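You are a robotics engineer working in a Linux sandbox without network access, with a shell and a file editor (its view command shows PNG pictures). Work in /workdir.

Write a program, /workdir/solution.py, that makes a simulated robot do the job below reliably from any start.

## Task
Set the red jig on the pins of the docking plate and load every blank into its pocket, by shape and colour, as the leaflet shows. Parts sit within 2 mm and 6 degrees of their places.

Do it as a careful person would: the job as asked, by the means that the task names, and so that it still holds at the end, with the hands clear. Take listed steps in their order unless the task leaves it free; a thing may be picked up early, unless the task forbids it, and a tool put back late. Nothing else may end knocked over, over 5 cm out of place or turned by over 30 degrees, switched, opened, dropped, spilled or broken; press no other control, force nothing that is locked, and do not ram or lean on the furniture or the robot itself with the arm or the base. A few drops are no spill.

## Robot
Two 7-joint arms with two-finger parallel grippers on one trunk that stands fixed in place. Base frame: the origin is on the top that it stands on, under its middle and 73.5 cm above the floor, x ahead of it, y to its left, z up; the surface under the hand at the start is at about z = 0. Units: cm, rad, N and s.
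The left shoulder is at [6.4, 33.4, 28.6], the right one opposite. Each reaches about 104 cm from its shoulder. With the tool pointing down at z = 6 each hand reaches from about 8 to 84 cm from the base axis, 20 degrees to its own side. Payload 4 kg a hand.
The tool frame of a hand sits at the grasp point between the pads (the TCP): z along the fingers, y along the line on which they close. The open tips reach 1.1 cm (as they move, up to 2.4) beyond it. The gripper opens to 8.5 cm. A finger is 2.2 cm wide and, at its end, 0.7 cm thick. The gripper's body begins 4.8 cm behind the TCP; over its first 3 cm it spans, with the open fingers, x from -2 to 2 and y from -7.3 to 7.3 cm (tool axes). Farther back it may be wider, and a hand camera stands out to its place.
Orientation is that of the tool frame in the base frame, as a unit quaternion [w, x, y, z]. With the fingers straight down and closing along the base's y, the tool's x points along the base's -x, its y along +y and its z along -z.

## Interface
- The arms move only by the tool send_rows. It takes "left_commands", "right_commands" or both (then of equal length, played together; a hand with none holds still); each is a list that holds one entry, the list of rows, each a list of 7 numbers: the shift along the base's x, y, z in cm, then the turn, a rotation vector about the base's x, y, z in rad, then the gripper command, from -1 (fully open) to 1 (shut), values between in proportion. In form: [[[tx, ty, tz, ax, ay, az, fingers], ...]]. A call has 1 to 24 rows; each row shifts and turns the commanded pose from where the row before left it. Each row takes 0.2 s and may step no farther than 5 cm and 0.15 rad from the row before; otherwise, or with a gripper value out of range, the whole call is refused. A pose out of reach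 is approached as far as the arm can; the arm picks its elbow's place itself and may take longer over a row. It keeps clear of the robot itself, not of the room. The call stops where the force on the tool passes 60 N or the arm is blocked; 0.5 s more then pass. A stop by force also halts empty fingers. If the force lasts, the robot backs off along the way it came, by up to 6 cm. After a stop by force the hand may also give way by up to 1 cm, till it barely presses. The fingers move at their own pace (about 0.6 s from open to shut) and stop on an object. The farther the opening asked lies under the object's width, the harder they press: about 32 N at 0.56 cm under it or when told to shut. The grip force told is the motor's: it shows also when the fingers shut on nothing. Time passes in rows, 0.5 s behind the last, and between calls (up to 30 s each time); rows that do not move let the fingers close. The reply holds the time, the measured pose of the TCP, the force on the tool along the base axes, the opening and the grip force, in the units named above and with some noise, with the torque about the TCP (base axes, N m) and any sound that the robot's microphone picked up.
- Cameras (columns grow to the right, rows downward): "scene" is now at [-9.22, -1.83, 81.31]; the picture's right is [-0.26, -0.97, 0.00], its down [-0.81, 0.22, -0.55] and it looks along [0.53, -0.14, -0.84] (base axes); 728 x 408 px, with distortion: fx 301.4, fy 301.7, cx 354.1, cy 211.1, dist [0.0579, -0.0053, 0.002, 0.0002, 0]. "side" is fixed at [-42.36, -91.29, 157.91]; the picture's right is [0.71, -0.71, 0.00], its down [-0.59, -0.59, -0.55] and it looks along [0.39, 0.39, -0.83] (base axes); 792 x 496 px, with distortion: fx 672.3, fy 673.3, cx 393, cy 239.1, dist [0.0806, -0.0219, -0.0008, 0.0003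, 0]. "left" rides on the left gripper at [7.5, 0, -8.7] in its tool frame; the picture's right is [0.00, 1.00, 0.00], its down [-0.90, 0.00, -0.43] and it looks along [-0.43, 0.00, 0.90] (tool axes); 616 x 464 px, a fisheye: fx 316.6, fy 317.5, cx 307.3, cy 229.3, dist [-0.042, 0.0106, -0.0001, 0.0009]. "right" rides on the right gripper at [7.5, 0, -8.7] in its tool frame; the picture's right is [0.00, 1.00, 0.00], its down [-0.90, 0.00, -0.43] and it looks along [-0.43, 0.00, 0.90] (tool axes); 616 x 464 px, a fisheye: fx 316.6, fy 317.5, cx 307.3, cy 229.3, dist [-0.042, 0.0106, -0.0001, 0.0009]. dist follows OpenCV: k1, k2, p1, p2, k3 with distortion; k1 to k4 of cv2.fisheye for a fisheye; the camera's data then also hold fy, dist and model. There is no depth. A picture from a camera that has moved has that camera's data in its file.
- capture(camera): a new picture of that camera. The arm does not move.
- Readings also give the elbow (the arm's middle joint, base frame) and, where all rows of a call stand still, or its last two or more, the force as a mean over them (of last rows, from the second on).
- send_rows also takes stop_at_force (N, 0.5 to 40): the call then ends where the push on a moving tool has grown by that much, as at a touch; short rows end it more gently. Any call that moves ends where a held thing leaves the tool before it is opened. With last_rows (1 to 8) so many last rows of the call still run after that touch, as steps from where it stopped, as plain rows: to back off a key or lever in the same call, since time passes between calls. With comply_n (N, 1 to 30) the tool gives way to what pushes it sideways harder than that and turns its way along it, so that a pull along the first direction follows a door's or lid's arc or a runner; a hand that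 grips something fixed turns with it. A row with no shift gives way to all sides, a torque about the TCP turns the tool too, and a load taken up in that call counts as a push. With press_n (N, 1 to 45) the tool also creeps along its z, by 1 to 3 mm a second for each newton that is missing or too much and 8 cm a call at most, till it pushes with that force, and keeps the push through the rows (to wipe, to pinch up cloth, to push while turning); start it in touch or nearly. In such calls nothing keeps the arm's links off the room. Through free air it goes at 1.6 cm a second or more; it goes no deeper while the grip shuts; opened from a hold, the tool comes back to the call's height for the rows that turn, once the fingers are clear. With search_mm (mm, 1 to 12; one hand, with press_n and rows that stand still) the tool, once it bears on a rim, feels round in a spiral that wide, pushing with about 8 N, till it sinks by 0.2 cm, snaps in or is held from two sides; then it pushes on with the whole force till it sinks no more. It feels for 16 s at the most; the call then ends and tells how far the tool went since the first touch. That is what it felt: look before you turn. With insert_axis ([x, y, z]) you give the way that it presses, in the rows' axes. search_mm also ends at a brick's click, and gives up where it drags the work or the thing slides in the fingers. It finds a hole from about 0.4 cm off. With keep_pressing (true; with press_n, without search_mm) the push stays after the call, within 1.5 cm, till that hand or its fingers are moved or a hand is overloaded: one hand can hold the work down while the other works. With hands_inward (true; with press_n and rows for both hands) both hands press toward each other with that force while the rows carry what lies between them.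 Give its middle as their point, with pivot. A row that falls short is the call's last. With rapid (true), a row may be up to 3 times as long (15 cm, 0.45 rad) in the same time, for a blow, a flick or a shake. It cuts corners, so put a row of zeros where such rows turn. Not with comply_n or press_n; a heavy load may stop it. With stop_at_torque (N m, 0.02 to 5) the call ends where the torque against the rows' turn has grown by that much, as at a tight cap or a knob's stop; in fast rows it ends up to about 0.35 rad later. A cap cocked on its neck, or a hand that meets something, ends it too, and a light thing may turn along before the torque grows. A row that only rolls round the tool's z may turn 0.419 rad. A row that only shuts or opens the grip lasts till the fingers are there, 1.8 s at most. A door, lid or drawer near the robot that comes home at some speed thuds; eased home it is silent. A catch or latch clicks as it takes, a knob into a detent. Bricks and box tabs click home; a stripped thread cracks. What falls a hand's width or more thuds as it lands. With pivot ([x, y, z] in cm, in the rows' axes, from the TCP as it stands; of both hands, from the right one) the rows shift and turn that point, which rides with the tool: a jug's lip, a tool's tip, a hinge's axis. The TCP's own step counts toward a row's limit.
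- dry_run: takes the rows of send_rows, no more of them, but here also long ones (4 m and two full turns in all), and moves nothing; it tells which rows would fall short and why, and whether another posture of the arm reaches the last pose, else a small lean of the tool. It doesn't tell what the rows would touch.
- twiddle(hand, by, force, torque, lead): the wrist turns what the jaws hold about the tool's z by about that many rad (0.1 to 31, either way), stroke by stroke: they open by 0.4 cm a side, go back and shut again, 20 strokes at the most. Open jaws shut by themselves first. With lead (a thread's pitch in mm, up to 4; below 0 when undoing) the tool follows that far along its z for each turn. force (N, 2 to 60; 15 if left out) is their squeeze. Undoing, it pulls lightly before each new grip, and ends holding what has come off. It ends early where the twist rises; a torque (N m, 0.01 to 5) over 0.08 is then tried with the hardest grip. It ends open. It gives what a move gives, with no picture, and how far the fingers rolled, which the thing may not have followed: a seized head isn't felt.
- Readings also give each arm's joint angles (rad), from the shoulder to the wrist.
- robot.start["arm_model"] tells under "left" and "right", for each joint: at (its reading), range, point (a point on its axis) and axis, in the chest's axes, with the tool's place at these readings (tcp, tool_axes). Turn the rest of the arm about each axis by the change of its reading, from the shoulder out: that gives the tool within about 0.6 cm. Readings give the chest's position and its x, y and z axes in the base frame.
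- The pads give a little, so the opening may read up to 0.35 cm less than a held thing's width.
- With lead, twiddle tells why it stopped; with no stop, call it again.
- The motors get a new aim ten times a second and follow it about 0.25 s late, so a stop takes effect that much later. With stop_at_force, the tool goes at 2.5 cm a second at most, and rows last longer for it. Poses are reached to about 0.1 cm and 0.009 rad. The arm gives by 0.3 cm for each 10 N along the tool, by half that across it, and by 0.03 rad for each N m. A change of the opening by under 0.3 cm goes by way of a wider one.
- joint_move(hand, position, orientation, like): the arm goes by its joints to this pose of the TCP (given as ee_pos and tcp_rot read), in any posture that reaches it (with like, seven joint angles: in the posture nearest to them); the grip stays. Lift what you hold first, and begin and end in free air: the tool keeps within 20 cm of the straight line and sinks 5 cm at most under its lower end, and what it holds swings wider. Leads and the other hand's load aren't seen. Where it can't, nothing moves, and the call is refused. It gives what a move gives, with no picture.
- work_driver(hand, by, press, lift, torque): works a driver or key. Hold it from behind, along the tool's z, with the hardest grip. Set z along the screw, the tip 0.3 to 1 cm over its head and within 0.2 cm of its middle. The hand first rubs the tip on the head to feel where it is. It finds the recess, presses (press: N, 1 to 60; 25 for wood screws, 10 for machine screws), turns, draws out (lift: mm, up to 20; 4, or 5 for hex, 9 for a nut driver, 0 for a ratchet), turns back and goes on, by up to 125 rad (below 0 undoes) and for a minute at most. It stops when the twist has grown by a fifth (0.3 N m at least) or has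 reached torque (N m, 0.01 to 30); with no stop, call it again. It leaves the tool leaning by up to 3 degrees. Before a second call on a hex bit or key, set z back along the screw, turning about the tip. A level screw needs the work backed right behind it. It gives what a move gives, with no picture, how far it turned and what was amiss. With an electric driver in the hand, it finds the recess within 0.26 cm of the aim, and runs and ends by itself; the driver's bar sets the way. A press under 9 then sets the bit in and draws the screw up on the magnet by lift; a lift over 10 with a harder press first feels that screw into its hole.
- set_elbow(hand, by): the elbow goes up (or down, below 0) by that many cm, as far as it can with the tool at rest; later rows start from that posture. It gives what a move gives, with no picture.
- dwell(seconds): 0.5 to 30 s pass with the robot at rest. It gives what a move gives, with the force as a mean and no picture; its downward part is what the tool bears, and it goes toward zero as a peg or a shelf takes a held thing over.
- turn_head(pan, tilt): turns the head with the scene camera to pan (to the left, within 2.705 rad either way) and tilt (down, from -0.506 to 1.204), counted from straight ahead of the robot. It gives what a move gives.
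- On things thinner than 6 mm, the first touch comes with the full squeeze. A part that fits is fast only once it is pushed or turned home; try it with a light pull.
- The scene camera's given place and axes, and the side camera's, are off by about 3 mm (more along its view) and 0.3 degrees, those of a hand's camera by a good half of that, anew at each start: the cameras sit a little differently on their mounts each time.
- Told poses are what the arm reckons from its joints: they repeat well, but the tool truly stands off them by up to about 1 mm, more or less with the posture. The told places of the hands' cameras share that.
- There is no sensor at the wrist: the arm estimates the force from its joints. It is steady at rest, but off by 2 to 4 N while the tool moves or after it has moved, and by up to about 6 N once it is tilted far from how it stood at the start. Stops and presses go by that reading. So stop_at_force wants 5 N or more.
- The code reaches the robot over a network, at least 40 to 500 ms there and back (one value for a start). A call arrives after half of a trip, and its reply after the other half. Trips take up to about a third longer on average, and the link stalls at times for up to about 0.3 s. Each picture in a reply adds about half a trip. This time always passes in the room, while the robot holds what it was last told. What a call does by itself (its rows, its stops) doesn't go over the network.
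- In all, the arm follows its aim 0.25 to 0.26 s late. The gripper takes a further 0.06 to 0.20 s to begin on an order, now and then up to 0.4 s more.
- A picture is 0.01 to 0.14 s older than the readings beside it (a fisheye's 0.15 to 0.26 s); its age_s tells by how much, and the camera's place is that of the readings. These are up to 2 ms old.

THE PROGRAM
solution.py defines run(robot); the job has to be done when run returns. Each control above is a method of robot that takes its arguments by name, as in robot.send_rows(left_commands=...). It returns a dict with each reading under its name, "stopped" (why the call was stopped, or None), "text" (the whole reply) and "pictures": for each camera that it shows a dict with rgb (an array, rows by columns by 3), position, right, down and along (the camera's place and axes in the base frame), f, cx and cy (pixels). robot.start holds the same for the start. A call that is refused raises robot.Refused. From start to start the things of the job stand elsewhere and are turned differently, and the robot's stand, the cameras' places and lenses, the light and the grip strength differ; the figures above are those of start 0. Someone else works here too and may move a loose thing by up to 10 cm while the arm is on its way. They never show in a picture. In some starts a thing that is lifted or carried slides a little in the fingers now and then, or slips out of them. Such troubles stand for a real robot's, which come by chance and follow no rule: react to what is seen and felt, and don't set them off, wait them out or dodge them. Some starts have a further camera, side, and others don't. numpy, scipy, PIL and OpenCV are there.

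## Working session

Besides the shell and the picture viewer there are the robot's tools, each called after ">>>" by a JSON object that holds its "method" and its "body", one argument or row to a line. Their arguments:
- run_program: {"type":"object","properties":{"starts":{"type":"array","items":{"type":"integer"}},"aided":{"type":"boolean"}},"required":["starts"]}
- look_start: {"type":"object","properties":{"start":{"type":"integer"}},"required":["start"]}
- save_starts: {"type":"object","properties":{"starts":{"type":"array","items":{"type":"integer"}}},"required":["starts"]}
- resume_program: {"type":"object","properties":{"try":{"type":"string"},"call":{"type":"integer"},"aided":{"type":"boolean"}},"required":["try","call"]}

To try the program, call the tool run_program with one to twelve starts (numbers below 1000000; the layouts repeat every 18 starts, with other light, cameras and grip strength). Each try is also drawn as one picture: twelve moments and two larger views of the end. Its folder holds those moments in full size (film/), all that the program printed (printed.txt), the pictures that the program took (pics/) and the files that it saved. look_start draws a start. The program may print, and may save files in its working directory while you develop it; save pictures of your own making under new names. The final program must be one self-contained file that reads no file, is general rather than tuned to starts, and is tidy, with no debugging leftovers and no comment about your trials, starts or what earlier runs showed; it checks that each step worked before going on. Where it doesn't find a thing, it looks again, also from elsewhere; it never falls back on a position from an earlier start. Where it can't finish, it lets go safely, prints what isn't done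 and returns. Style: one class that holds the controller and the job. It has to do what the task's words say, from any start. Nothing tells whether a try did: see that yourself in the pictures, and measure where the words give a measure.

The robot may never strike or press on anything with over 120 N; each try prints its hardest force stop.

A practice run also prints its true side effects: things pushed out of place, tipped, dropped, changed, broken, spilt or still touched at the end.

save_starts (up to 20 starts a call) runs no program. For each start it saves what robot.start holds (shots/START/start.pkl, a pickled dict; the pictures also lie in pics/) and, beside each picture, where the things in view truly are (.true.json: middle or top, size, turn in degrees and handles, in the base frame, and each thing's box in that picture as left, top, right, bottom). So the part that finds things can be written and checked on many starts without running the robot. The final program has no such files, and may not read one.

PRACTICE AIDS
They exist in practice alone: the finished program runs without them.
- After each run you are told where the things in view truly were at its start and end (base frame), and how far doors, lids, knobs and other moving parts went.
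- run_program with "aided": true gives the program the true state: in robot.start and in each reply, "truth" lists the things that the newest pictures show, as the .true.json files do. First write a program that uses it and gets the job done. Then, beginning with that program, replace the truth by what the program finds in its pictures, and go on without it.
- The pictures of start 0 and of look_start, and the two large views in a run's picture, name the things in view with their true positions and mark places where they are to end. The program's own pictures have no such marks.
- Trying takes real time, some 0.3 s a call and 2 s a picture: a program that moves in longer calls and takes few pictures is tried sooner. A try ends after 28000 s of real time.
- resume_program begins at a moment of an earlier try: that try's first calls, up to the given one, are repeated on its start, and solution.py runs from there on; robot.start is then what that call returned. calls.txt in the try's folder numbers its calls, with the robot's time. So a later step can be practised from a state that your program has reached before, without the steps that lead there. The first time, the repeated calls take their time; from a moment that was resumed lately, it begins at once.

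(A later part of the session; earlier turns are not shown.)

```bash
cd /workdir && cat src/a_model.py src/b_geom.py
```

```text
"""Set the red jig on the docking plate's pins and load the blanks as the leaflet shows.

Lengths are in cm and angles in rad, in the base frame. A pose is (x, y, z, yaw, roll, pitch).
A thing's pose is that of the middle of its top face. A hand's pose is that of the point between
its fingertips, with z up the fingers, y along their closing line and the camera on the -x side.
"""
from contextlib import suppress
from functools import lru_cache
from itertools import islice, product
from types import SimpleNamespace

import cv2
import numpy as np
from scipy.spatial.transform import Rotation

PI = np.pi


def regular(corners, radius):
    angles = np.arange(corners) * 2 * PI / corners
    return radius * np.column_stack([np.cos(angles), np.sin(angles)])


def rectangle(half_x, half_y):
    return np.array([(-half_x, -half_y), (half_x, -half_y), (half_x, half_y), (-half_x, half_y)])


# Shapes: the outline, how often it repeats in a full turn, the bevel at its foot, the sides that it
# can stand on as (the way they face, how far out), and the grips as (turn, width, x, cost).
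NAME = SimpleNamespace(
    outline=np.array([(-1.9, -1.3), (1.9, -1.3), (1.9, 0.4), (1.0, 1.3), (-1.9, 1.3)]), repeats=1, bevel=0.0,
    sides=[(PI / 2, 1.3), (-PI / 2, 1.3), (0, 1.9), (PI, 1.9)],
    grips=[(0, 2.6, 0, 0), (PI, 2.6, 0, 0), (PI / 2, 3.8, 0, 1.5), (-PI / 2, 3.8, 0, 1.5)])
HEXAGON = SimpleNamespace(
    outline=regular(6, 1.6), repeats=6, bevel=0.09, sides=[(PI / 2, 1.39)],
    grips=[(k * PI / 3, 2.8, 0, 0) for k in range(6)])
ROUND = SimpleNamespace(
    outline=regular(24, 1.405), repeats=24, bevel=0.09, sides=[(0, 1.4)],
    grips=[(k * PI / 6, 2.8, 0, 0) for k in range(12)])
SHIELD = SimpleNamespace(
    outline=np.array([(-1.8, -1.3), (0.1, -1.3), (1.1, -0.8), (1.8, 0), (1.1, 0.8), (0.1, 1.3), (-1.8, 1.3)]),
    repeats=1, bevel=0.02, sides=[(PI / 2, 1.3), (-PI / 2, 1.3), (PI, 1.8)],
    grips=[(0, 2.6, -0.5, 0), (PI, 2.6, -0.5, 0)])
JIG = SimpleNamespace(outline=rectangle(12.2, 10.5), repeats=1, grips=[(0, 1.8, 0, 0), (PI, 1.8, 0, 0)])
BLANKS = {"white": NAME, "blue": HEXAGON, "yellow": HEXAGON, "gold": ROUND, "black": ROUND, "beech": SHIELD}
SHAPES = {**BLANKS, "jig": JIG}

# The leaflet's loading steps in their order: (colour, x, y, turn) in the jig, FRONT at the lower right.
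POCKETS = [
    ("white", -8.7, 8.2, 0), ("white", -2.9, 8.2, 0), ("white", 2.9, 8.2, PI), ("white", 8.7, 8.2, PI),
    ("blue", -8.7, 3.6, 0), ("yellow", -2.9, 3.6, 0), ("yellow", 2.9, 3.6, 0), ("blue", 8.7, 3.6, 0),
    ("gold", -8.7, -3.6, 0), ("black", -2.9, -3.6, 0), ("gold", 2.9, -3.6, 0), ("black", 8.7, -3.6, 0),
    ("beech", -8.78, -8.2, PI), ("beech", -2.82, -8.2, 0), ("beech", 2.98, -8.2, 0),
]
BLANK_HEIGHT, JIG_HEIGHT, POCKET_DEPTH, POCKET_RIM = 1.4, 1.0, 0.6, 0.165
HANDLE, HANDLE_HEIGHT = rectangle(4.0, 0.9), 2.4
PLATE, PLATE_HEIGHT = rectangle(14.0, 12.0), 0.8
PINS, PIN_HEIGHT = (-11.0, 11.0), 1.5
RESTING_HEIGHTS = (1.4, 2.2, 2.6, 3.2, 4.0)  # a blank's top on: table, plate, pocket, jig, seated blank
BENCH_FRONT, BENCH_BACK, BENCH_SIDE = 47.0, 39.5, 62.0  # the free bench top, from the plate's middle
SHEET_HALF_WIDTH, SHEET_LENGTH, SHEET_SLOPE, SHEET_FOOT = 21.0, 29.7, PI / 3, 0.8
SHEET_PICTURES = [(-5, 19.3), (5, 18.8), (15, 18.9), (-15, 6.0), (-5, 5.9), (5, 7.1), (15, 6.5)]

SHOULDERS = {"left": np.array([6.4, 33.4, 28.6]), "right": np.array([6.4, -33.4, 28.6])}
UPPER_ARM, FOREARM = 42.1, 31.4
STAND = [  # the robot's fixed parts as (outline, middle of the top, depth)
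    (regular(12, 5.3), (5.45, 33, 11), 11), (regular(12, 5.3), (5.45, -33, 11), 11),  # the arms' feet
    (regular(12, 5.7), (6, 33, 36), 25), (regular(12, 5.7), (6, -33, 36), 25),  # the shoulders
    (regular(12, 5.5), (0, 0, 4.5), 4.5), (rectangle(3.6, 3.6), (0, 0, 9), 9),  # the mast's foot and neck
    (rectangle(10.1, 2.6), (-3, 0, 11), 3.5), (rectangle(7, 2), (-4.5, 0, 99), 90),  # its bracket and pole
]
TIP, WRIST, FULL_OPENING = 2.37, 33.4, 8.5  # the TCP and the wrist from the fingertips

TILTS = (0.0, 0.17, -0.17, 0.35, -0.35, 0.52, -0.52, 0.78, -0.78)
LIFT = 2.2  # how high things are carried
STANDOFF, JIG_STANDOFF = 4.4, 11.0  # how far back a hand looks before it grips
GRIP_PLAY, TIGHT_PLAY = 1.2, 0.7  # how much wider than a thing the fingers open, with and without room
ROOM = 6.5  # how far apart two blanks' middles lie if neither hinders a grip on the other
DEEP = -1.05  # fingertips from a blank's top face: the firmest grip, too deep to seat it by
BLANK_GRIP_LEVELS = ((-0.7, 0.0), (-0.45, 2.0), (DEEP, 0.5))  # level and cost
JIG_GRIP_LEVELS = ((0.45, 0.0),)
RIGHTING_GRIPS = ((PI / 2, -0.7), (3 * PI / 4, -1.15))  # tilt and level, for a blank on its side or upside down
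LIKELY, SURE = 0.54, 0.67  # scores of a blank's match
ATTEMPTS, LOOKS, SURVEYS = 8, 10, 20  # for one thing: grips, and close looks and wide looks before a grip


# ---------------------------------------------------------------- geometry

def wrap(angle, period=2 * PI):
    return (angle + period / 2) % period - period / 2


def pose_of(x, y, z, yaw=0.0, roll=0.0, pitch=0.0):
    return np.array([x, y, z, yaw, roll, pitch], float)


def raised(pose, height):
    return pose + pose_of(0, 0, height)


def axes_of(pose):
    """The axes (columns) of one pose or of many."""
    return Rotation.from_euler("ZXY", pose[..., 3:]).as_matrix()


def pose_from(place, axes):
    return np.concatenate([place, Rotation.from_matrix(axes).as_euler("ZXY")], axis=-1)


def combined(outer, inner):
    """Poses that are given in the frame of another pose, in the frame round that one."""
    axes = axes_of(outer)
    return pose_from(outer[..., :3] + (axes @ inner[..., :3, None])[..., 0], axes @ axes_of(inner))


def inverse(pose):
    return pose_from(-pose[:3] @ axes_of(pose), axes_of(pose).T)


def apart(first, second):
    """The distance and the angle between two poses."""
    turn = Rotation.from_matrix(axes_of(first).T @ axes_of(second))
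    return np.linalg.norm(first[:3] - second[:3]), turn.magnitude()


def placed(points, pose):
    """Points of a thing (rows of x, y and perhaps z) in the base frame, at one pose or at many."""
    points = np.atleast_2d(np.asarray(points, float))
    return points @ axes_of(pose)[..., :points.shape[-1]].swapaxes(-1, -2) + pose[..., None, :3]


def seen_from(pose, points):
    """Base frame points in the level frame of a thing."""
    cos, sin = np.cos(pose[3]), np.sin(pose[3])
    return (np.asarray(points)[..., :3] - pose[:3]) @ np.array([[cos, -sin, 0], [sin, cos, 0], [0, 0, 1]])


def resting(pose, heights, tolerance):
    """A measured pose set level at one of these heights, if it is close to that."""
    height = min(heights, key=lambda height: abs(height - pose[2]))
    flat = abs(height - pose[2]) < tolerance and np.hypot(*pose[4:]) < 0.12
    return pose_of(*pose[:2], height, pose[3]) if flat else pose


def levelled(pose):
    """A level pose by which to grip a leaning blank with the hand upright."""
    x, y, z = axes_of(pose)[:, 2]
    return pose if z < 0.8 else pose_of(*pose[:3] - [0.45 * x, 0.45 * y, 0.7 * np.hypot(x, y)], pose[3])


def pocket_pose(index, jig):
    """The pose of a blank that sits in its pocket."""
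    _, x, y, turn = POCKETS[index]
    return combined(jig, pose_of(x, y, BLANK_HEIGHT - POCKET_DEPTH, turn))


def between(path, stride, twist):
    """Poses along a path, from its first one on, at most a stride and a twist apart."""
    poses = [path[0]]
    for start, end in zip(path, path[1:]):
        turn = np.linalg.norm((end - start)[3:])
        count = int(max(np.linalg.norm((end - start)[:3]) / stride, turn / twist)) + 1
        poses += list(np.linspace(start, end, count + 1)[1:])
    return np.array(poses)


def outline(polygon, step, z=0.0, grow=0.0, face=1):
    """Points along a polygon's sides, as rows of x, y, z, the outward normal's x, y and the face.

    The face is 1 where they border a thing's top, -1 at its foot and 0 in between.
    """
    rows = []
    for start, end in zip(polygon, np.roll(polygon, -1, axis=0)):
        length = np.linalg.norm(end - start)
        along = (end - start) / length
        normal = np.array([along[1], -along[0]])
        count = max(1, round(length / step))
        for share in (np.arange(count) + 0.5) / count:
            rows.append([*(start + share * length * along + grow * normal), z, *normal, face])
    return np.array(rows)


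def prism(polygon, top, bottom):
    return np.array([(x, y, z) for x, y in polygon for z in (top, bottom)])


def polygon_gap(polygon, points):
    """How far points lie outside a convex polygon; below zero inside."""
    sides = np.roll(polygon, -1, axis=0) - polygon
    normals = sides[:, ::-1] * [1, -1] / np.linalg.norm(sides, axis=1, keepdims=True)
    return (points[..., :2] @ normals.T - (polygon * normals).sum(axis=1)).max(axis=-1)


def solid(polygon, pose, depth=99.0, floor=False):
    """An upright prism under a pose; a floor may be approached more closely from above."""
    return SimpleNamespace(polygon=polygon, pose=pose, depth=depth, weight=4 if floor else 1)


def solid_gap(body, points):
    """How far points lie from a solid; only right up to 1 cm."""
    gaps, low = np.ones(points.shape[:-1]), points[..., 2] < body.pose[2] + 1
    local = seen_from(body.pose, points[low])
    gaps[low] = np.max([polygon_gap(body.polygon, local), body.weight * local[:, 2], -body.depth - local[:, 2]], axis=0)
    return gaps


def blank_edges(shape, step=0.2):
    foot = outline(shape.outline, 1.5 * step, shape.bevel - BLANK_HEIGHT, face=-1)
    return np.vstack([outline(shape.outline, step), foot])


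@lru_cache
def jig_edges(step):
    """The borders of the jig's red face, with normals that point into the red."""
    parts = [outline(JIG.outline, step) * [1, 1, 1, -1, -1, 1]]
    for colour, x, y, turn in POCKETS:
        rim = outline(SHAPES[colour].outline, 0.1, grow=POCKET_RIM)
        rim = rim[np.linspace(0, len(rim), round(11 / step), endpoint=False).astype(int)]
        parts.append(rim * np.where([1, 1, 0, 1, 1, 0], np.cos(turn), 1) + [x, y, 0, 0, 0, 0])
    return np.vstack(parts)


@lru_cache
def skin_of(kind):
    """Points on the rims of a blank, or on the underside of the jig."""
    if kind != "jig":
        return blank_edges(SHAPES[kind], 0.6)[:, :3]
    return np.array(list(product(np.linspace(-12.2, 12.2, 17), np.linspace(-10.5, 10.5, 15), [-JIG_HEIGHT])))


def body_of(kind, pose):
    """The corners of what stands out of a thing: a whole blank, or the jig's handle."""
    if kind == "jig":
        return placed(prism(HANDLE, HANDLE_HEIGHT, 0.0), pose)
    return placed(prism(SHAPES[kind].outline, 0.0, -BLANK_HEIGHT), pose)


def solid_of(thing):
    """The upright prism round a blank or the jig's handle."""
    corners = body_of(thing.kind, thing.pose)
    return solid(cv2.convexHull(np.float32(corners[:, :2].round(2)))[:, 0], pose_of(0, 0, corners[:, 2].max()))


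def sheet_points(across, up):
    """Points on the leaflet's face, from the table under the middle of its foot."""
    across, up = np.broadcast_arrays(across, up)
    return np.stack([across, up * np.cos(SHEET_SLOPE), SHEET_FOOT + up * np.sin(SHEET_SLOPE)], axis=-1)


def sheet_gap(leaflet, points):
    """How far points lie from the leaflet and the room under it."""
    x, y, z = np.moveaxis(seen_from(leaflet, points), -1, 0)
    _, back, top = sheet_points(0.0, SHEET_LENGTH)
    before = np.maximum((z - SHEET_FOOT) * np.cos(SHEET_SLOPE) - y * np.sin(SHEET_SLOPE), -y)
    return np.max([np.abs(x) - SHEET_HALF_WIDTH, before, y - back, z - top], axis=0)


def tip_rise(opening):
    """How far the fingertips draw back as the fingers open."""
    return 0.027 * max(opening - 1.5, 0) ** 2 - 0.03


def finger_sections(opening, play=0.0):
    """Cross-sections of one finger and its links in the hand's frame, from the tip up."""
    tip, inner = tip_rise(opening), (opening + play) / 2
    sections = [(tip, 1.1, inner, inner + 0.75), (tip + 0.65, 1.1, inner, inner + 0.75),
                (tip + 0.7, 1.1, inner, inner + 1.4), (tip + 3.9, 1.1, inner, inner + 1.45),
                (tip + 4.6, 1.4, inner, inner + 3.1), (7.2, 2.0, 0.0, max(5.8, inner + 3.1)), (9.7, 2.0, 0.0, 7.0)]
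    return np.array([[(x, y, z) for x in (-half, 0, half) for y in (near, far)]
                     for z, half, near, far in sections])


@lru_cache
def hand_points(opening, play=0.0):
    """Points on the skin of the fingers, the hand, its cameras and the wrist, in the hand's frame."""
    sections = finger_sections(opening, play)
    finger = np.vstack([sections, (sections[2:-1] + sections[3:]) / 2]).reshape(-1, 3)
    body = [(x, y, z) for x, y in regular(8, 4.0) for z in (11.4, 14.4, 18.4, 23.4, 28.4, WRIST)]
    for xs, half_width, zs in (((-6.2, -8.0, -9.7), 1.6, (10.4, 13.9)), ((5.9,), 1.7, (10.4, 14.4)),
                               ((-4.5, -7.6), 4.4, (16.4, 18.9))):
        body += list(product(xs, (-half_width, 0, half_width), zs))
    return np.vstack([finger, finger * [1, -1, 1], body])


def tilt_cost(tilt):
    """A hand works best upright, and sees least when its camera is on the low side."""
    return 6 * np.abs(tilt) + 3 * np.maximum(-tilt, 0)


def makeshift_grips(shape):
    """Grips across a blank's corners; they serve only to get it out of a tight spot."""
    for turn in np.arange(12) * PI / 6:
        if all(abs(wrap(turn - grip[0])) > 0.1 for grip in shape.grips):
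            width = round(2 * float(np.abs(shape.outline @ [-np.sin(turn), np.cos(turn)]).max()), 1)
            yield turn, width, 0, 3 * width


@lru_cache
def grips_of(kind):
    """All grips on a thing: the hand's poses in its frame, widths, costs, and which are alike by symmetry."""
    def leans(levels, short=0.0):
        return [(tilt, level + 1.1 * abs(np.sin(tilt)), (0.75 - short) * np.sin(2 * tilt), extra)
                for tilt in TILTS for level, extra in levels if not short or abs(tilt) > 0.5]

    shape, holds, widths, costs, styles = SHAPES[kind], [], [], [], []
    grips = list(product(shape.grips, leans(JIG_GRIP_LEVELS if kind == "jig" else BLANK_GRIP_LEVELS)))
    if kind != "jig":
        awkward = leans([(DEEP, 6.0)], short=0.6)
        awkward += [(side * tilt, level, side * 0.5, 0.0) for side in (1, -1) for tilt, level in RIGHTING_GRIPS]
        grips += [*product(shape.grips, awkward), *product(makeshift_grips(shape), awkward + leans([(DEEP, 0.5)]))]
    for (turn, width, x, cost), (tilt, level, beyond, extra) in grips:
        holds.append(pose_of(x - beyond * np.cos(turn), -beyond * np.sin(turn), level - tip_rise(width), turn, 0, tilt))
        widths.append(width)
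        bite = beyond * np.tan(tilt) - level  # how far the fingers reach down the middle of a side
        costs.append(cost + extra + tilt_cost(tilt) + 8 * (shape is ROUND and bite < 0.35))
        styles.append((tilt, level, width, turn if shape.repeats == 1 else 0))
    alike = (np.array(styles)[:, None] == np.array(styles)).all(axis=2)
    return np.array(holds), widths, np.array(costs), alike


def lowering_hold(hold):
    """The hold to set a thing down by. Held edge-on, it then falls onto its foot; upside down, it ends on its side."""
    return hold if abs(hold[5]) < 1 else pose_of(*hold[:2], -0.2, hold[3], 0, np.copysign(PI / 4, hold[5]))


def arm_state(hand, poses):
    """For hand poses, with the elbow up: the last joint's roll, the upper arm's lean, and the slack to the limits."""
    axes = axes_of(poses)
    reach = poses[..., :3] + WRIST * axes[..., 2] - SHOULDERS[hand]
    length, way = np.linalg.norm(reach, axis=-1), np.arctan2(reach[..., 1], reach[..., 0])
    spread = (length ** 2 + FOREARM ** 2 - UPPER_ARM ** 2) / (2 * length * FOREARM)
    slope = np.arcsin(reach[..., 2] / length) - np.arccos(np.clip(spread, -1, 1))
    forearm = np.stack([np.cos(slope) * np.cos(way), np.cos(slope) * np.sin(way), np.sin(slope)], axis=-1)
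    upper = reach - FOREARM * forearm
    lean = np.arctan2(upper[..., 0] * np.cos(way) + upper[..., 1] * np.sin(way), upper[..., 2])
    x, y, z = np.moveaxis((forearm[..., None, :] @ axes)[..., 0, :], -1, 0)
    roll = np.arctan2(y, -x)
    slack = [(2.85 - np.abs(way)) / 0.4, (length - 24.8) / 4, (70.5 - length) / 6, (lean - 0.08) / 0.2,
             (1.95 - np.arccos(-z)) / 0.3, (2.9 - np.abs(roll)) / 0.4]
    return SimpleNamespace(roll=roll, lean=lean, slack=np.min(slack, axis=0))


def strain(hand, *poses):
    """The cost of how close an arm comes to its limits at these poses; endless beyond them."""
    slack = np.min([arm_state(hand, pose).slack for pose in poses], axis=0)
    return np.where(slack < 0, np.inf, 2 * np.maximum(1 - slack, 0))


def paths_between(start, goal):
    """Paths between two poses, turning either way, at several heights and with detours; the shortest first."""
    detours = [(0, 0, 0.5, 0.5), (0, 0, 0, 1), (0, 0, 1, 0)]
    detours += [(x, y, 0.5, turned) for x, y in [*regular(8, 8), *regular(8, 20)] for turned in (0, 0.5, 1)]
    short, paths = wrap(goal[3] - start[3]), []
    for turn, rise in product((short, short - np.copysign(2 * PI, short)), (None, 0, 2.5, 7, 15, 27)):
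        end = np.array([*goal[:3], start[3] + turn, *goal[4:]])
        first, last = start.copy(), end.copy()
        if rise is not None:
            first[2] = last[2] = max(start[2], end[2], min(start[2], end[2]) + rise)
        for x, y, gone, turned in detours:
            via = first + (last - first) * np.repeat([gone, turned], 3) + pose_of(x, y, 0)
            paths.append(np.array([start, first, via, last, end]))
    legs = np.diff(paths, axis=1)
    lengths = np.maximum(np.linalg.norm(legs[..., :3] * [1, 1, 2], axis=2), 20 * np.linalg.norm(legs[..., 3:], axis=2))
    order = np.argsort(lengths.sum(axis=1).round(3), kind="stable")
    return [paths[index][[0, 1, 3, 4]] if index % len(detours) == 0 else paths[index] for index in order]


def rows_along(poses, opening):
    """Rows of send_rows that lead from the first of these hand poses through the others."""
    axes = axes_of(poses)
    shifts = np.diff(poses[:, :3] + TIP * axes[..., 2], axis=0)
    turns = Rotation.from_matrix(axes[1:] @ axes[:-1].swapaxes(1, 2)).as_rotvec()
    return np.column_stack([shifts, turns, np.full(len(turns), 1 - 2 * opening / FULL_OPENING)]).tolist()
```

```bash
cd /workdir && sed -n 1,420p src/e_job.py
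```

```text
# ---------------------------------------------------------------- the controller and the job

class JigLoader:
    """Finds the things on the bench, docks the jig and loads it; one hand works at a time."""

    def __init__(self, robot):
        self.robot, self.readings = robot, robot.start
        self.hand = "right"
        self.openings = {hand: FULL_OPENING for hand in SHOULDERS}
        self.scatter = np.zeros(6)  # the part of the last move's miss that the next move won't repeat
        self.setbacks = {hand: 0.0 for hand in SHOULDERS}  # added cost for a hand whose plans have failed
        self.misses = []  # the hand's poses at grips that have failed
        self.mounts = {}  # each hand camera's correction, once it is measured
        self.plate = self.leaflet = None
        self.jig, self.docked = None, False
        self.loose, self.seated = [], {}  # the known blanks: lying about, and by pocket
        self.load = None  # the plan for what the hand holds
        self.astray = None  # a thing that has left the hand and has to be found again
        self.surveys = 0

    # ---- moving

    def pose(self):
        w, *xyz = self.readings[self.hand + "_tcp_rot"]
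        axes = Rotation.from_quat([*xyz, w]).as_matrix() * [-1, 1, -1]
        return pose_from(np.array(self.readings[self.hand + "_ee_pos"]) - TIP * axes[:, 2], axes)

    def width(self):
        return self.readings[self.hand + "_grip_width"]

    def from_here(self, path):
        poses = np.array([self.pose() - self.scatter, *path])
        poses[:, 3] = np.unwrap(poses[:, 3])
        return poses

    def send(self, rows, **options):
        """Play rows; tells whether they ran to their end. Raises if the load has left the fingers."""
        track = self.readings[self.hand + "_ee_pos"] + np.cumsum(rows, axis=0)[:, :3]
        for first in range(0, len(rows), 24):
            self.readings = self.robot.send_rows(**{self.hand + "_commands": [rows[first:first + 24]]}, **options)
            if self.load and abs(self.width() - self.load.width) > 0.5:
                row = np.linalg.norm(track - self.readings[self.hand + "_ee_pos"], axis=1).argmin()
                overrun = pose_of(*track[row] - track[max(row - 2, 0)])
                self.astray = SimpleNamespace(kind=self.load.kind, pose=self.load_pose() - overrun)
                load, self.load = self.load, None
                self.set_fingers(load.width + GRIP_PLAY)
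                raise RuntimeError(f"the {self.astray.kind} piece slipped out of the fingers")
            if self.readings["stopped"]:
                return False
        return True

    def rest(self, count=1):
        return count * [[0.0] * 6 + [1 - 2 * self.openings[self.hand] / FULL_OPENING]]

    def move(self, *path, stride, rest=0, **options):
        """Lead the hand through poses, pausing at each corner; tells whether it got to the end."""
        poses, rows = self.from_here(path), []
        for leg in zip(poses, poses[1:]):
            if not rows or np.abs(leg[1] - leg[0]).max() > 0.01:
                rows += self.rest(len(rows) > 0) + rows_along(between(leg, stride, 0.14), self.openings[self.hand])
        arrived = self.send(rows + self.rest(rest), **options)
        miss = (self.pose() - poses[-1])[:3]
        self.scatter[:3] = 0.6 * miss * (arrived and np.linalg.norm(miss) < 0.2)
        return arrived

    def follow(self, path):
        """Go along a path through free air and come to rest."""
        stride = 4.0 if not self.load else 2.0 if self.load.kind == "jig" else 3.0
        if not self.move(*path, stride=stride, rest=2):
            raise RuntimeError(f"the {self.hand} hand was stopped on its way: {self.readings['stopped']}")

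    def rise(self, height):
        self.move(raised(self.pose(), height), stride=1.5, rest=2)

    def set_fingers(self, opening):
        self.openings[self.hand] = opening
        self.send(self.rest(2))

    def in_reach(self, path):
        rows = rows_along(between(self.from_here(path), 40, 1.6), self.openings[self.hand])
        try:
            return "fall short" not in self.robot.dry_run(**{self.hand + "_commands": [rows]})["text"]
        except self.robot.Refused:
            return False

    def raise_elbow(self):
        """Bring the elbow back to the top, which the plans count on, where it has drifted aside."""
        top = SHOULDERS[self.hand][2] + UPPER_ARM * np.cos(arm_state(self.hand, self.pose()).lean)
        if self.readings[self.hand + "_elbow"][2] < top - 1.5:
            self.readings = self.robot.set_elbow(hand=self.hand, by=30)

    def unwind(self):
        """In free air, take out the twist that the shoulder or the wrist has gathered."""
        _, second, third, fourth, _, sixth, last = self.readings[self.hand + "_joint angles"]
        here, shoulder = self.pose()[:3], SHOULDERS[self.hand]
        twisted = second < 0 or abs(third) > 0.6 or sixth < 0 or abs(last) > 2.5
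        if twisted and here[2] > 18 and sheet_gap(self.leaflet, here) > 8:
            way = np.arctan2(here[1] - shoulder[1], here[0] - shoulder[0])
            x, y, z, w = Rotation.from_matrix(axes_of(pose_of(*here, way + PI)) * [-1, 1, -1]).as_quat().tolist()
            like = np.array([-np.sign(shoulder[1]) * way, max(second, 0.3), 0, fourth, 0, abs(sixth), 0])
            with suppress(self.robot.Refused):
                self.readings = self.robot.joint_move(hand=self.hand, position=self.readings[self.hand + "_ee_pos"],
                                                      orientation=[w, x, y, z], like=like.tolist())

    # ---- planning

    def fixtures(self):
        """What stands fixed: the table, the plate and its pins, the wall, the neighbours and the robot's stand."""
        solids = [solid(rectangle(300, 300), pose_of(0, 0, 0), floor=True), solid(PLATE, self.plate, floor=True),
                  solid(rectangle(150, 20), combined(self.plate, pose_of(0, BENCH_BACK + 20, 99)))]
        solids += [solid(regular(6, 1.1), combined(self.plate, pose_of(x, 0, PIN_HEIGHT))) for x in PINS]
        solids += [solid(rectangle(20, 99), combined(self.plate, pose_of(side * (BENCH_SIDE + 25), 0, 20)))
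                   for side in (-1, 1)]
        return solids + [solid(polygon, pose_of(*top), depth) for polygon, top, depth in STAND]

    def solids(self, ignored=None):
        """All that a hand has to keep off."""
        solids = self.fixtures()
        if self.jig and self.jig is not ignored:
            solids += [solid(JIG.outline, self.jig.pose, floor=True), solid_of(self.jig)]
        return solids + [solid_of(blank) for blank in [*self.loose, *self.seated.values()] if blank is not ignored]

    def gaps(self, points, solids):
        """How far, up to 1 cm, each set of points keeps from the leaflet and from each solid."""
        gaps = [sheet_gap(self.leaflet, points) - 0.4] + [solid_gap(body, points) for body in solids]
        return np.minimum(np.stack([gap.min(axis=-1) for gap in gaps], axis=-1), 1)

    def crowding(self, poses, points, ignored=None):
        """The cost of how close a hand comes to things at each pose; endless where it would touch."""
        gaps = self.gaps(placed(points, poses), self.solids(ignored))
        return np.where(gaps.min(axis=-1) < 0.12, np.inf, 8 * (np.maximum(0.8 - gaps, 0) ** 2).sum(axis=-1))

    def routes(self, start, goal, points, need, ignored=None):
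        """Paths on which these points of the hand keep clear and the arm in its range, the easiest first."""
        ends, solids = np.array([start, goal]), self.solids(ignored)
        room = np.minimum(self.gaps(placed(points, ends), solids).min(axis=0), need) - 0.03
        least = min(arm_state(self.hand, ends).slack.min(), 0.0) - 0.02

        def passable(poses):
            arm = arm_state(self.hand, poses)
            return (arm.slack.min() >= least and np.abs(np.diff(arm.roll)).max() < 2
                    and all((self.gaps(placed(points, part), solids) >= room).all() for part in (poses[::6], poses)))

        for path in paths_between(start, goal):
            if passable(between(path, 1.5, 0.12)):
                yield list(between(path, 1000, 3.0)[1:])

    def free_routes(self, goal, opening):
        return self.routes(self.pose(), goal, hand_points(opening), 0.95)

    def laden_routes(self, start, goal, plan):
        points = np.vstack([hand_points(plan.width), placed(skin_of(plan.kind), inverse(plan.hold))])
        return self.routes(start, goal, points, 0.6, plan.thing)

    def place_costs(self, kind, target, ignored):
        """For each grip on a thing, the hand's pose at a target, and for each hand the cost of getting there."""
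        holds, widths, _, _ = grips_of(kind)
        places = combined(target, holds)
        costs = self.crowding(places, np.array([hand_points(width, TIGHT_PLAY) for width in widths]), ignored)
        costs += 25 * np.maximum(-holds[:, 5] - 0.45, 0)  # too flat a view to aim by
        return places, {hand: costs + strain(hand, places, raised(places, LIFT)) for hand in SHOULDERS}

    def plans(self, thing, target, tight=False):
        """Ways to pick a thing up, the cheapest first; those without a place need a new grip on the way.

        Tight ones open the fingers less and ignore a lean; they only get a blank out of a narrow spot.
        """
        holds, widths, costs, alike = grips_of(thing.kind)
        play = TIGHT_PLAY if tight else 2 * GRIP_PLAY if thing.kind == "jig" else GRIP_PLAY
        picks = combined(levelled(thing.pose) if tight else thing.pose, holds)
        looks = combined(picks, pose_of(0, 0, JIG_STANDOFF if thing.kind == "jig" else STANDOFF))
        places, ends = self.place_costs(thing.kind, target, thing)
        least = min((costs + end).min() for end in ends.values())
        fingers = np.array([hand_points(width, play) for width in widths])
        costs = costs + self.crowding(picks, fingers, thing) + self.crowding(looks, fingers, thing)
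        for miss in self.misses:
            costs += 6 * (np.abs(picks - miss) < [1, 1, 0.12, np.inf, np.inf, 0.08]).all(axis=1)
        plans = []
        for hand in SHOULDERS if np.isfinite(least) else ():
            rolls = arm_state(hand, picks).roll
            totals = costs + strain(hand, picks, looks, raised(picks, LIFT)) + self.setbacks[hand]
            totals += 5.0 * (hand != ("left" if thing.kind == "jig" else "right")) + 2.0 * (hand != self.hand)
            ready = self.close_to(looks) * (hand == self.hand)
            if hand == self.hand:
                totals += 0.3 * np.abs(rolls - arm_state(hand, self.pose()).roll) - ready
            turns = np.abs(rolls[:, None] - arm_state(hand, places).roll)
            direct = np.where(alike, (totals - 1.5 * ready)[:, None] + ends[hand] + 0.3 * turns - least, np.inf)
            choices = [(direct[i, j], i, j) for i in np.argsort(direct.min(axis=1))[:10]
                       for j in np.argsort(direct[i])[:2] if not tight]
            choices += [(totals[i] + 6, i, None) for i in np.argsort(totals)[:10] if thing.kind != "jig"]
            plans += [SimpleNamespace(cost=cost, hand=hand, thing=thing, kind=thing.kind, width=widths[i],
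                                      opening=widths[i] + play, look=looks[i], pick=picks[i],
                                      hold=holds[i if j is None else j], place=None if j is None else places[j])
                      for cost, i, j in choices if np.isfinite(cost)]
        return sorted(plans, key=lambda plan: plan.cost)

    def close_to(self, poses):
        """Whether the hand is all but at each of these poses."""
        offsets = poses - self.pose()
        return (np.linalg.norm(offsets[..., :3], axis=-1) < 2) & (np.abs(wrap(offsets[..., 3:])).max(axis=-1) < 0.25)

    def routed(self, plan):
        """Give a plan its paths; tells whether the arm can go all of its way."""
        plan.approach = next(self.free_routes(plan.look, plan.opening), None)
        plan.carry = [raised(plan.pick, LIFT)]
        if plan.approach is None:
            return False
        if plan.place is None:
            return self.in_reach([*plan.approach, plan.pick, *plan.carry])
        onward = next(self.laden_routes(plan.carry[0], raised(plan.place, LIFT), plan), None)
        plan.carry += onward or []
        return onward is not None and self.in_reach([*plan.approach, plan.pick, *plan.carry, plan.place])

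    def choose(self, things, kind, target):
        """The easiest plan for one of these things that an arm can follow, or None; other kinds only go aside."""
        plans = [plan for thing in things for plan in self.plans(thing, target) or self.plans(thing, target, True)
                 if plan.kind == kind or plan.place is None]
        plans.sort(key=lambda plan: plan.cost)
        for hand in dict.fromkeys(plan.hand for plan in plans):
            self.use(hand)
            for prepare in (self.raise_elbow, self.withdraw, self.park):
                prepare()
                for plan in [plan for plan in plans if plan.hand == hand][:30]:
                    if self.routed(plan):
                        return plan
            self.setbacks[hand] += 10
        return None

    def neighbours(self, things):
        """The loose blanks of other kinds that may be in the way of a grip on these things, the nearest first."""
        def distance(blank):
            return min((apart(blank.pose, thing.pose)[0] for thing in things if thing.kind != blank.kind), default=ROOM)

        return sorted((blank for blank in self.loose if distance(blank) < ROOM), key=distance)

    def travel(self, goals):
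        """Take the empty hand to the first of these poses that it can get to; tells whether it could."""
        self.raise_elbow()
        for goal in goals:
            for path in islice(self.free_routes(goal, self.openings[self.hand]), 2):
                if self.in_reach(path):
                    self.follow(path)
                    return True
        return False

    def views_of(self, hand, point, distance, yaw):
        """Hand poses from which its camera looks at a point, the best first."""
        aims = np.array([pose_of(*point, yaw + turn, 0, tilt) for turn in np.arange(-PI, PI, PI / 8) for tilt in TILTS])
        poses = combined(aims, pose_of(0, 0, distance))
        costs = np.abs(aims[:, 3] - yaw) + tilt_cost(aims[:, 5]) + strain(hand, poses)
        costs += self.crowding(poses, hand_points(self.openings[hand], 2.0))
        return [poses[index] for index in np.argsort(costs)[:8] if np.isfinite(costs[index])]

    def look_at(self, point, distance, yaw=None):
        """A picture of a point from about that far beyond the fingertips."""
        for prepare in (self.raise_elbow, self.withdraw, self.park):
            prepare()
            if self.travel(self.views_of(self.hand, point, distance, self.pose()[3] if yaw is None else yaw)):
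                return self.capture()
        raise RuntimeError(f"the {self.hand} hand can't get a view of {np.round(point)}")

    def look_round(self, point, distances):
        """Pictures of a point from several sides."""
        x, y = SHOULDERS[self.hand][:2] - point[:2]
        turns = np.linspace(-1.8, 1.8, len(distances)) * (1 if wrap(self.pose()[3] - np.arctan2(y, x)) < 0 else -1)
        return [self.look_at(point, distance, np.arctan2(y, x) + turn) for turn, distance in zip(turns, distances)]

    def park(self):
        """Take the hand up and aside, out of the other one's way and the scene camera's sight."""
        side = np.sign(SHOULDERS[self.hand][1])
        spot = np.array([46, side * max(side * self.plate[1] + 42, 48), 8])
        for _ in range(3):
            in_the_way = side * (spot[1] - self.pose()[1]) > 6 or self.pose()[2] < 20
            if in_the_way and not self.travel(self.views_of(self.hand, spot, 20, self.pose()[3])):
                self.rise(max(22 - self.pose()[2], 0))
            self.unwind()

    def withdraw(self):
        """Where no way leads on, take the hand upright into the open, with the arm in the middle of its range."""
        goals = np.array([pose_of(*SHOULDERS[self.hand][:2] + 40 * np.array([np.cos(way), np.sin(way)]), 22, way + PI)
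                          for way in np.linspace(-1.2, 1.2, 7)])
        free = self.crowding(goals, hand_points(FULL_OPENING, 2.0)) == 0
        goals = goals[free & (sheet_gap(self.leaflet, goals[:, :3]) > 12)]
        self.travel(sorted(goals, key=lambda goal: apart(goal, self.pose())[0]))
        self.unwind()

    def use(self, hand):
        """Change to this hand, with its camera calibrated."""
        if hand != self.hand:
            self.park()
            self.hand = hand
        if hand not in self.mounts:
            self.calibrate()

    # ---- looking

    def capture(self):
        """A view from the working hand's camera, with its fingers masked out."""
        view = make_view(self.robot.capture(camera=self.hand)["pictures"][self.hand])
        sections = finger_sections(self.width())
        parts = [placed(np.vstack(pair) * [1, side, 1], self.pose())
                 for pair in zip(sections, sections[1:]) for side in (1, -1)]
        return without(remounted(view, self.mounts.get(self.hand, np.zeros(6))), parts, 5)

    def scene(self):
        return make_view(self.robot.capture(camera="scene")["pictures"]["scene"])

    def on_bench(self, points):
        x, y, _ = np.moveaxis(seen_from(self.plate, points), -1, 0)
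        return (np.abs(x) < BENCH_SIDE) & (-BENCH_FRONT < y) & (y < BENCH_BACK)

    def in_the_open(self, view, spot):
        """Whether a spot lies on the bare bench, with no fixture between it and the camera."""
        return (self.on_bench(spot) and polygon_gap(PLATE, seen_from(self.plate, spot)) > 0.5
                and self.gaps(np.linspace(spot, view.place, 40), self.fixtures()).min() > -0.2)

    def leaflet_corners(self):
        corners = rectangle(SHEET_HALF_WIDTH, SHEET_LENGTH / 2) + [0, SHEET_LENGTH / 2]
        return placed(sheet_points(*corners.T), self.leaflet)

    def find_fixtures(self):
        """Find the plate and the leaflet with the scene camera, clearing its sight and turning it if need be."""
        view = make_view(self.robot.start["pictures"]["scene"])
        for pan, tilt in ((0.0, 0.95), (-0.4, 0.95), (0.4, 0.95), (0.0, 0.8), (0.0, 1.1)):
            plate_score, plate = spot_plate(view, (38, 0), 35)
            plate = fit_edges([view], outline(PLATE, 0.5), plate, [1, 1, 0, 0.1, 0, 0], (3, 2, 2)).pose
            leaflet_score, leaflet = spot_leaflet(view, plate)
            if plate_score > 0.55 and leaflet_score > 0.5:
                self.plate, self.leaflet = plate, leaflet
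                return view
            for self.hand in SHOULDERS:
                here, aside = self.pose(), 1.7 * SHOULDERS[self.hand][1]
                self.follow([raised(here, max(31 - here[2], 0)), pose_of(44, aside, 31, here[3])])
            self.readings = self.robot.turn_head(pan=pan, tilt=tilt)
            view = self.scene()
        raise RuntimeError("the docking plate or the leaflet is nowhere in sight")

    def find_jig(self, view):
        """Find the jig among the reddest places on the bench with the scene camera."""
        grid = level_grid(np.array([*self.plate[:2], JIG_HEIGHT]), BENCH_SIDE, 1.0)
        for pan in (0.4, 0.0, -0.4, 0.8, None):
            view = without(view, [self.leaflet_corners()])
            red = np.clip(sample(redness(view.rgb), project(view, grid)), 0, 0.5)
            red = cv2.blur(red * (in_sight(view, grid) & self.on_bench(grid)), (17, 17))
            peaks = (red == cv2.dilate(red, np.ones((21, 21), np.uint8))) & (red > 0.04)
            for centre in grid[peaks][np.argsort(-red[peaks])][:3]:
                score, pose = spot_jig(view, centre, 9)
                if score > 0.35:
                    self.jig = SimpleNamespace(kind="jig", pose=pose)
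                    return
            if pan is not None:
                self.park()
                self.readings = self.robot.turn_head(pan=pan, tilt=0.95)
                view = self.scene()
        raise RuntimeError("the jig is nowhere in sight")

    def fit_jig(self, views, pose, freedom, reaches, hidden=(), **options):
        """Refine the jig's pose on what the handle and the blanks leave in sight of its face."""
        bodies = [body_of("jig", pose), *hidden, *(body_of(blank.kind, blank.pose) for blank in self.seated.values())]
        return fit_edges([without(view, bodies, 4) for view in views], jig_edges(0.4), pose, freedom, reaches,
                         into_red=True, **options)

    def sight_jig(self, view, near):
        """The jig's pose in a hand camera's view, level or not, or None."""
        for height in (near[2], JIG_HEIGHT, JIG_HEIGHT + 0.8, JIG_HEIGHT + 1.8):
            pose = spot_jig(view, np.array([*near[:2], height]), 12)[1]
            fit = self.fit_jig([view], pose, [1, 1, 0.5, 0.1, 0.05, 0.05], (12, 8, 5, 3, 2))
            if fit.share > 0.55 and fit.count > 100:
                return fit.pose
        return None

    def docked_jig(self, views, hidden=()):
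        """The docked jig's pose by these views, as an arm's reckoning differs a little from place to place."""
        return self.fit_jig(views, self.jig.pose, [0.2, 0.2, 0.03, 0.003, 0, 0], (7, 4, 2, 2), hidden).pose

    def refind_jig(self):
        """Find the jig with the scene camera, when a hand's camera has missed it."""
        self.park()
        self.find_jig(self.scene())

    def calibrate(self):
        """Measure how the hand's camera sits on its mount, from three views of the jig."""
        for _ in range(3):
            views = self.look_round(self.jig.pose[:3], (16, 8, 12))
            pose = self.sight_jig(views[-1], self.jig.pose)
            if pose is None:
                self.refind_jig()
                continue
            self.jig.pose = pose
            ground = PLATE_HEIGHT * (polygon_gap(PLATE, seen_from(self.plate, pose)) < 0)
            fit = self.fit_jig(views, resting(pose, (ground + JIG_HEIGHT,), 1.2), [0.5, 0.5, 0, 0.03, 0, 0],
                               (12, 8, 5, 3, 2, 2), mount_freedom=np.repeat([0.25, 0.006], 3))
            if fit.share > 0.7:
                self.jig.pose, self.mounts[self.hand] = fit.pose, fit.mount
                return
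        raise RuntimeError(f"the {self.hand} camera's views of the jig don't agree")

    def measure_plate(self):
        """Measure the plate from two sides, and move the leaflet by what the scene camera was off."""
        for distance in (15, 20, 12):
            views = self.look_round(self.plate[:3], (distance, distance))
            fit = fit_edges(views, outline(PLATE, 0.3), spot_plate(views[0], self.plate, 4)[1],
                            [0.5, 0.5, 0, 0.05, 0, 0], (4, 3, 2, 2))
            if fit.share > 0.5:
                self.leaflet = combined(fit.pose, combined(inverse(self.plate), self.leaflet))
                self.plate = fit.pose
                return
        raise RuntimeError("the plate's edges can't be made out")

    def note_blanks(self, view, expected=()):
        """Bring the list of loose blanks up to date with what a view shows on the table."""
        upper, lower = ([blank for blank in self.loose if perched(blank) == up] for up in (True, False))
        view = without(view, [body_of(blank.kind, blank.pose) for blank in upper], 4)
        found = [identify_blank(view, blank.pose[:3]) for blank in expected]
        for spot in blank_spots(view)[:30]:
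            pixel = pixel_size(view, spot)
            if pixel < 0.25 and self.in_the_open(view, spot):
                better = [blank for blank in [*found, *lower] if blank.pixel < 1.3 * pixel
```

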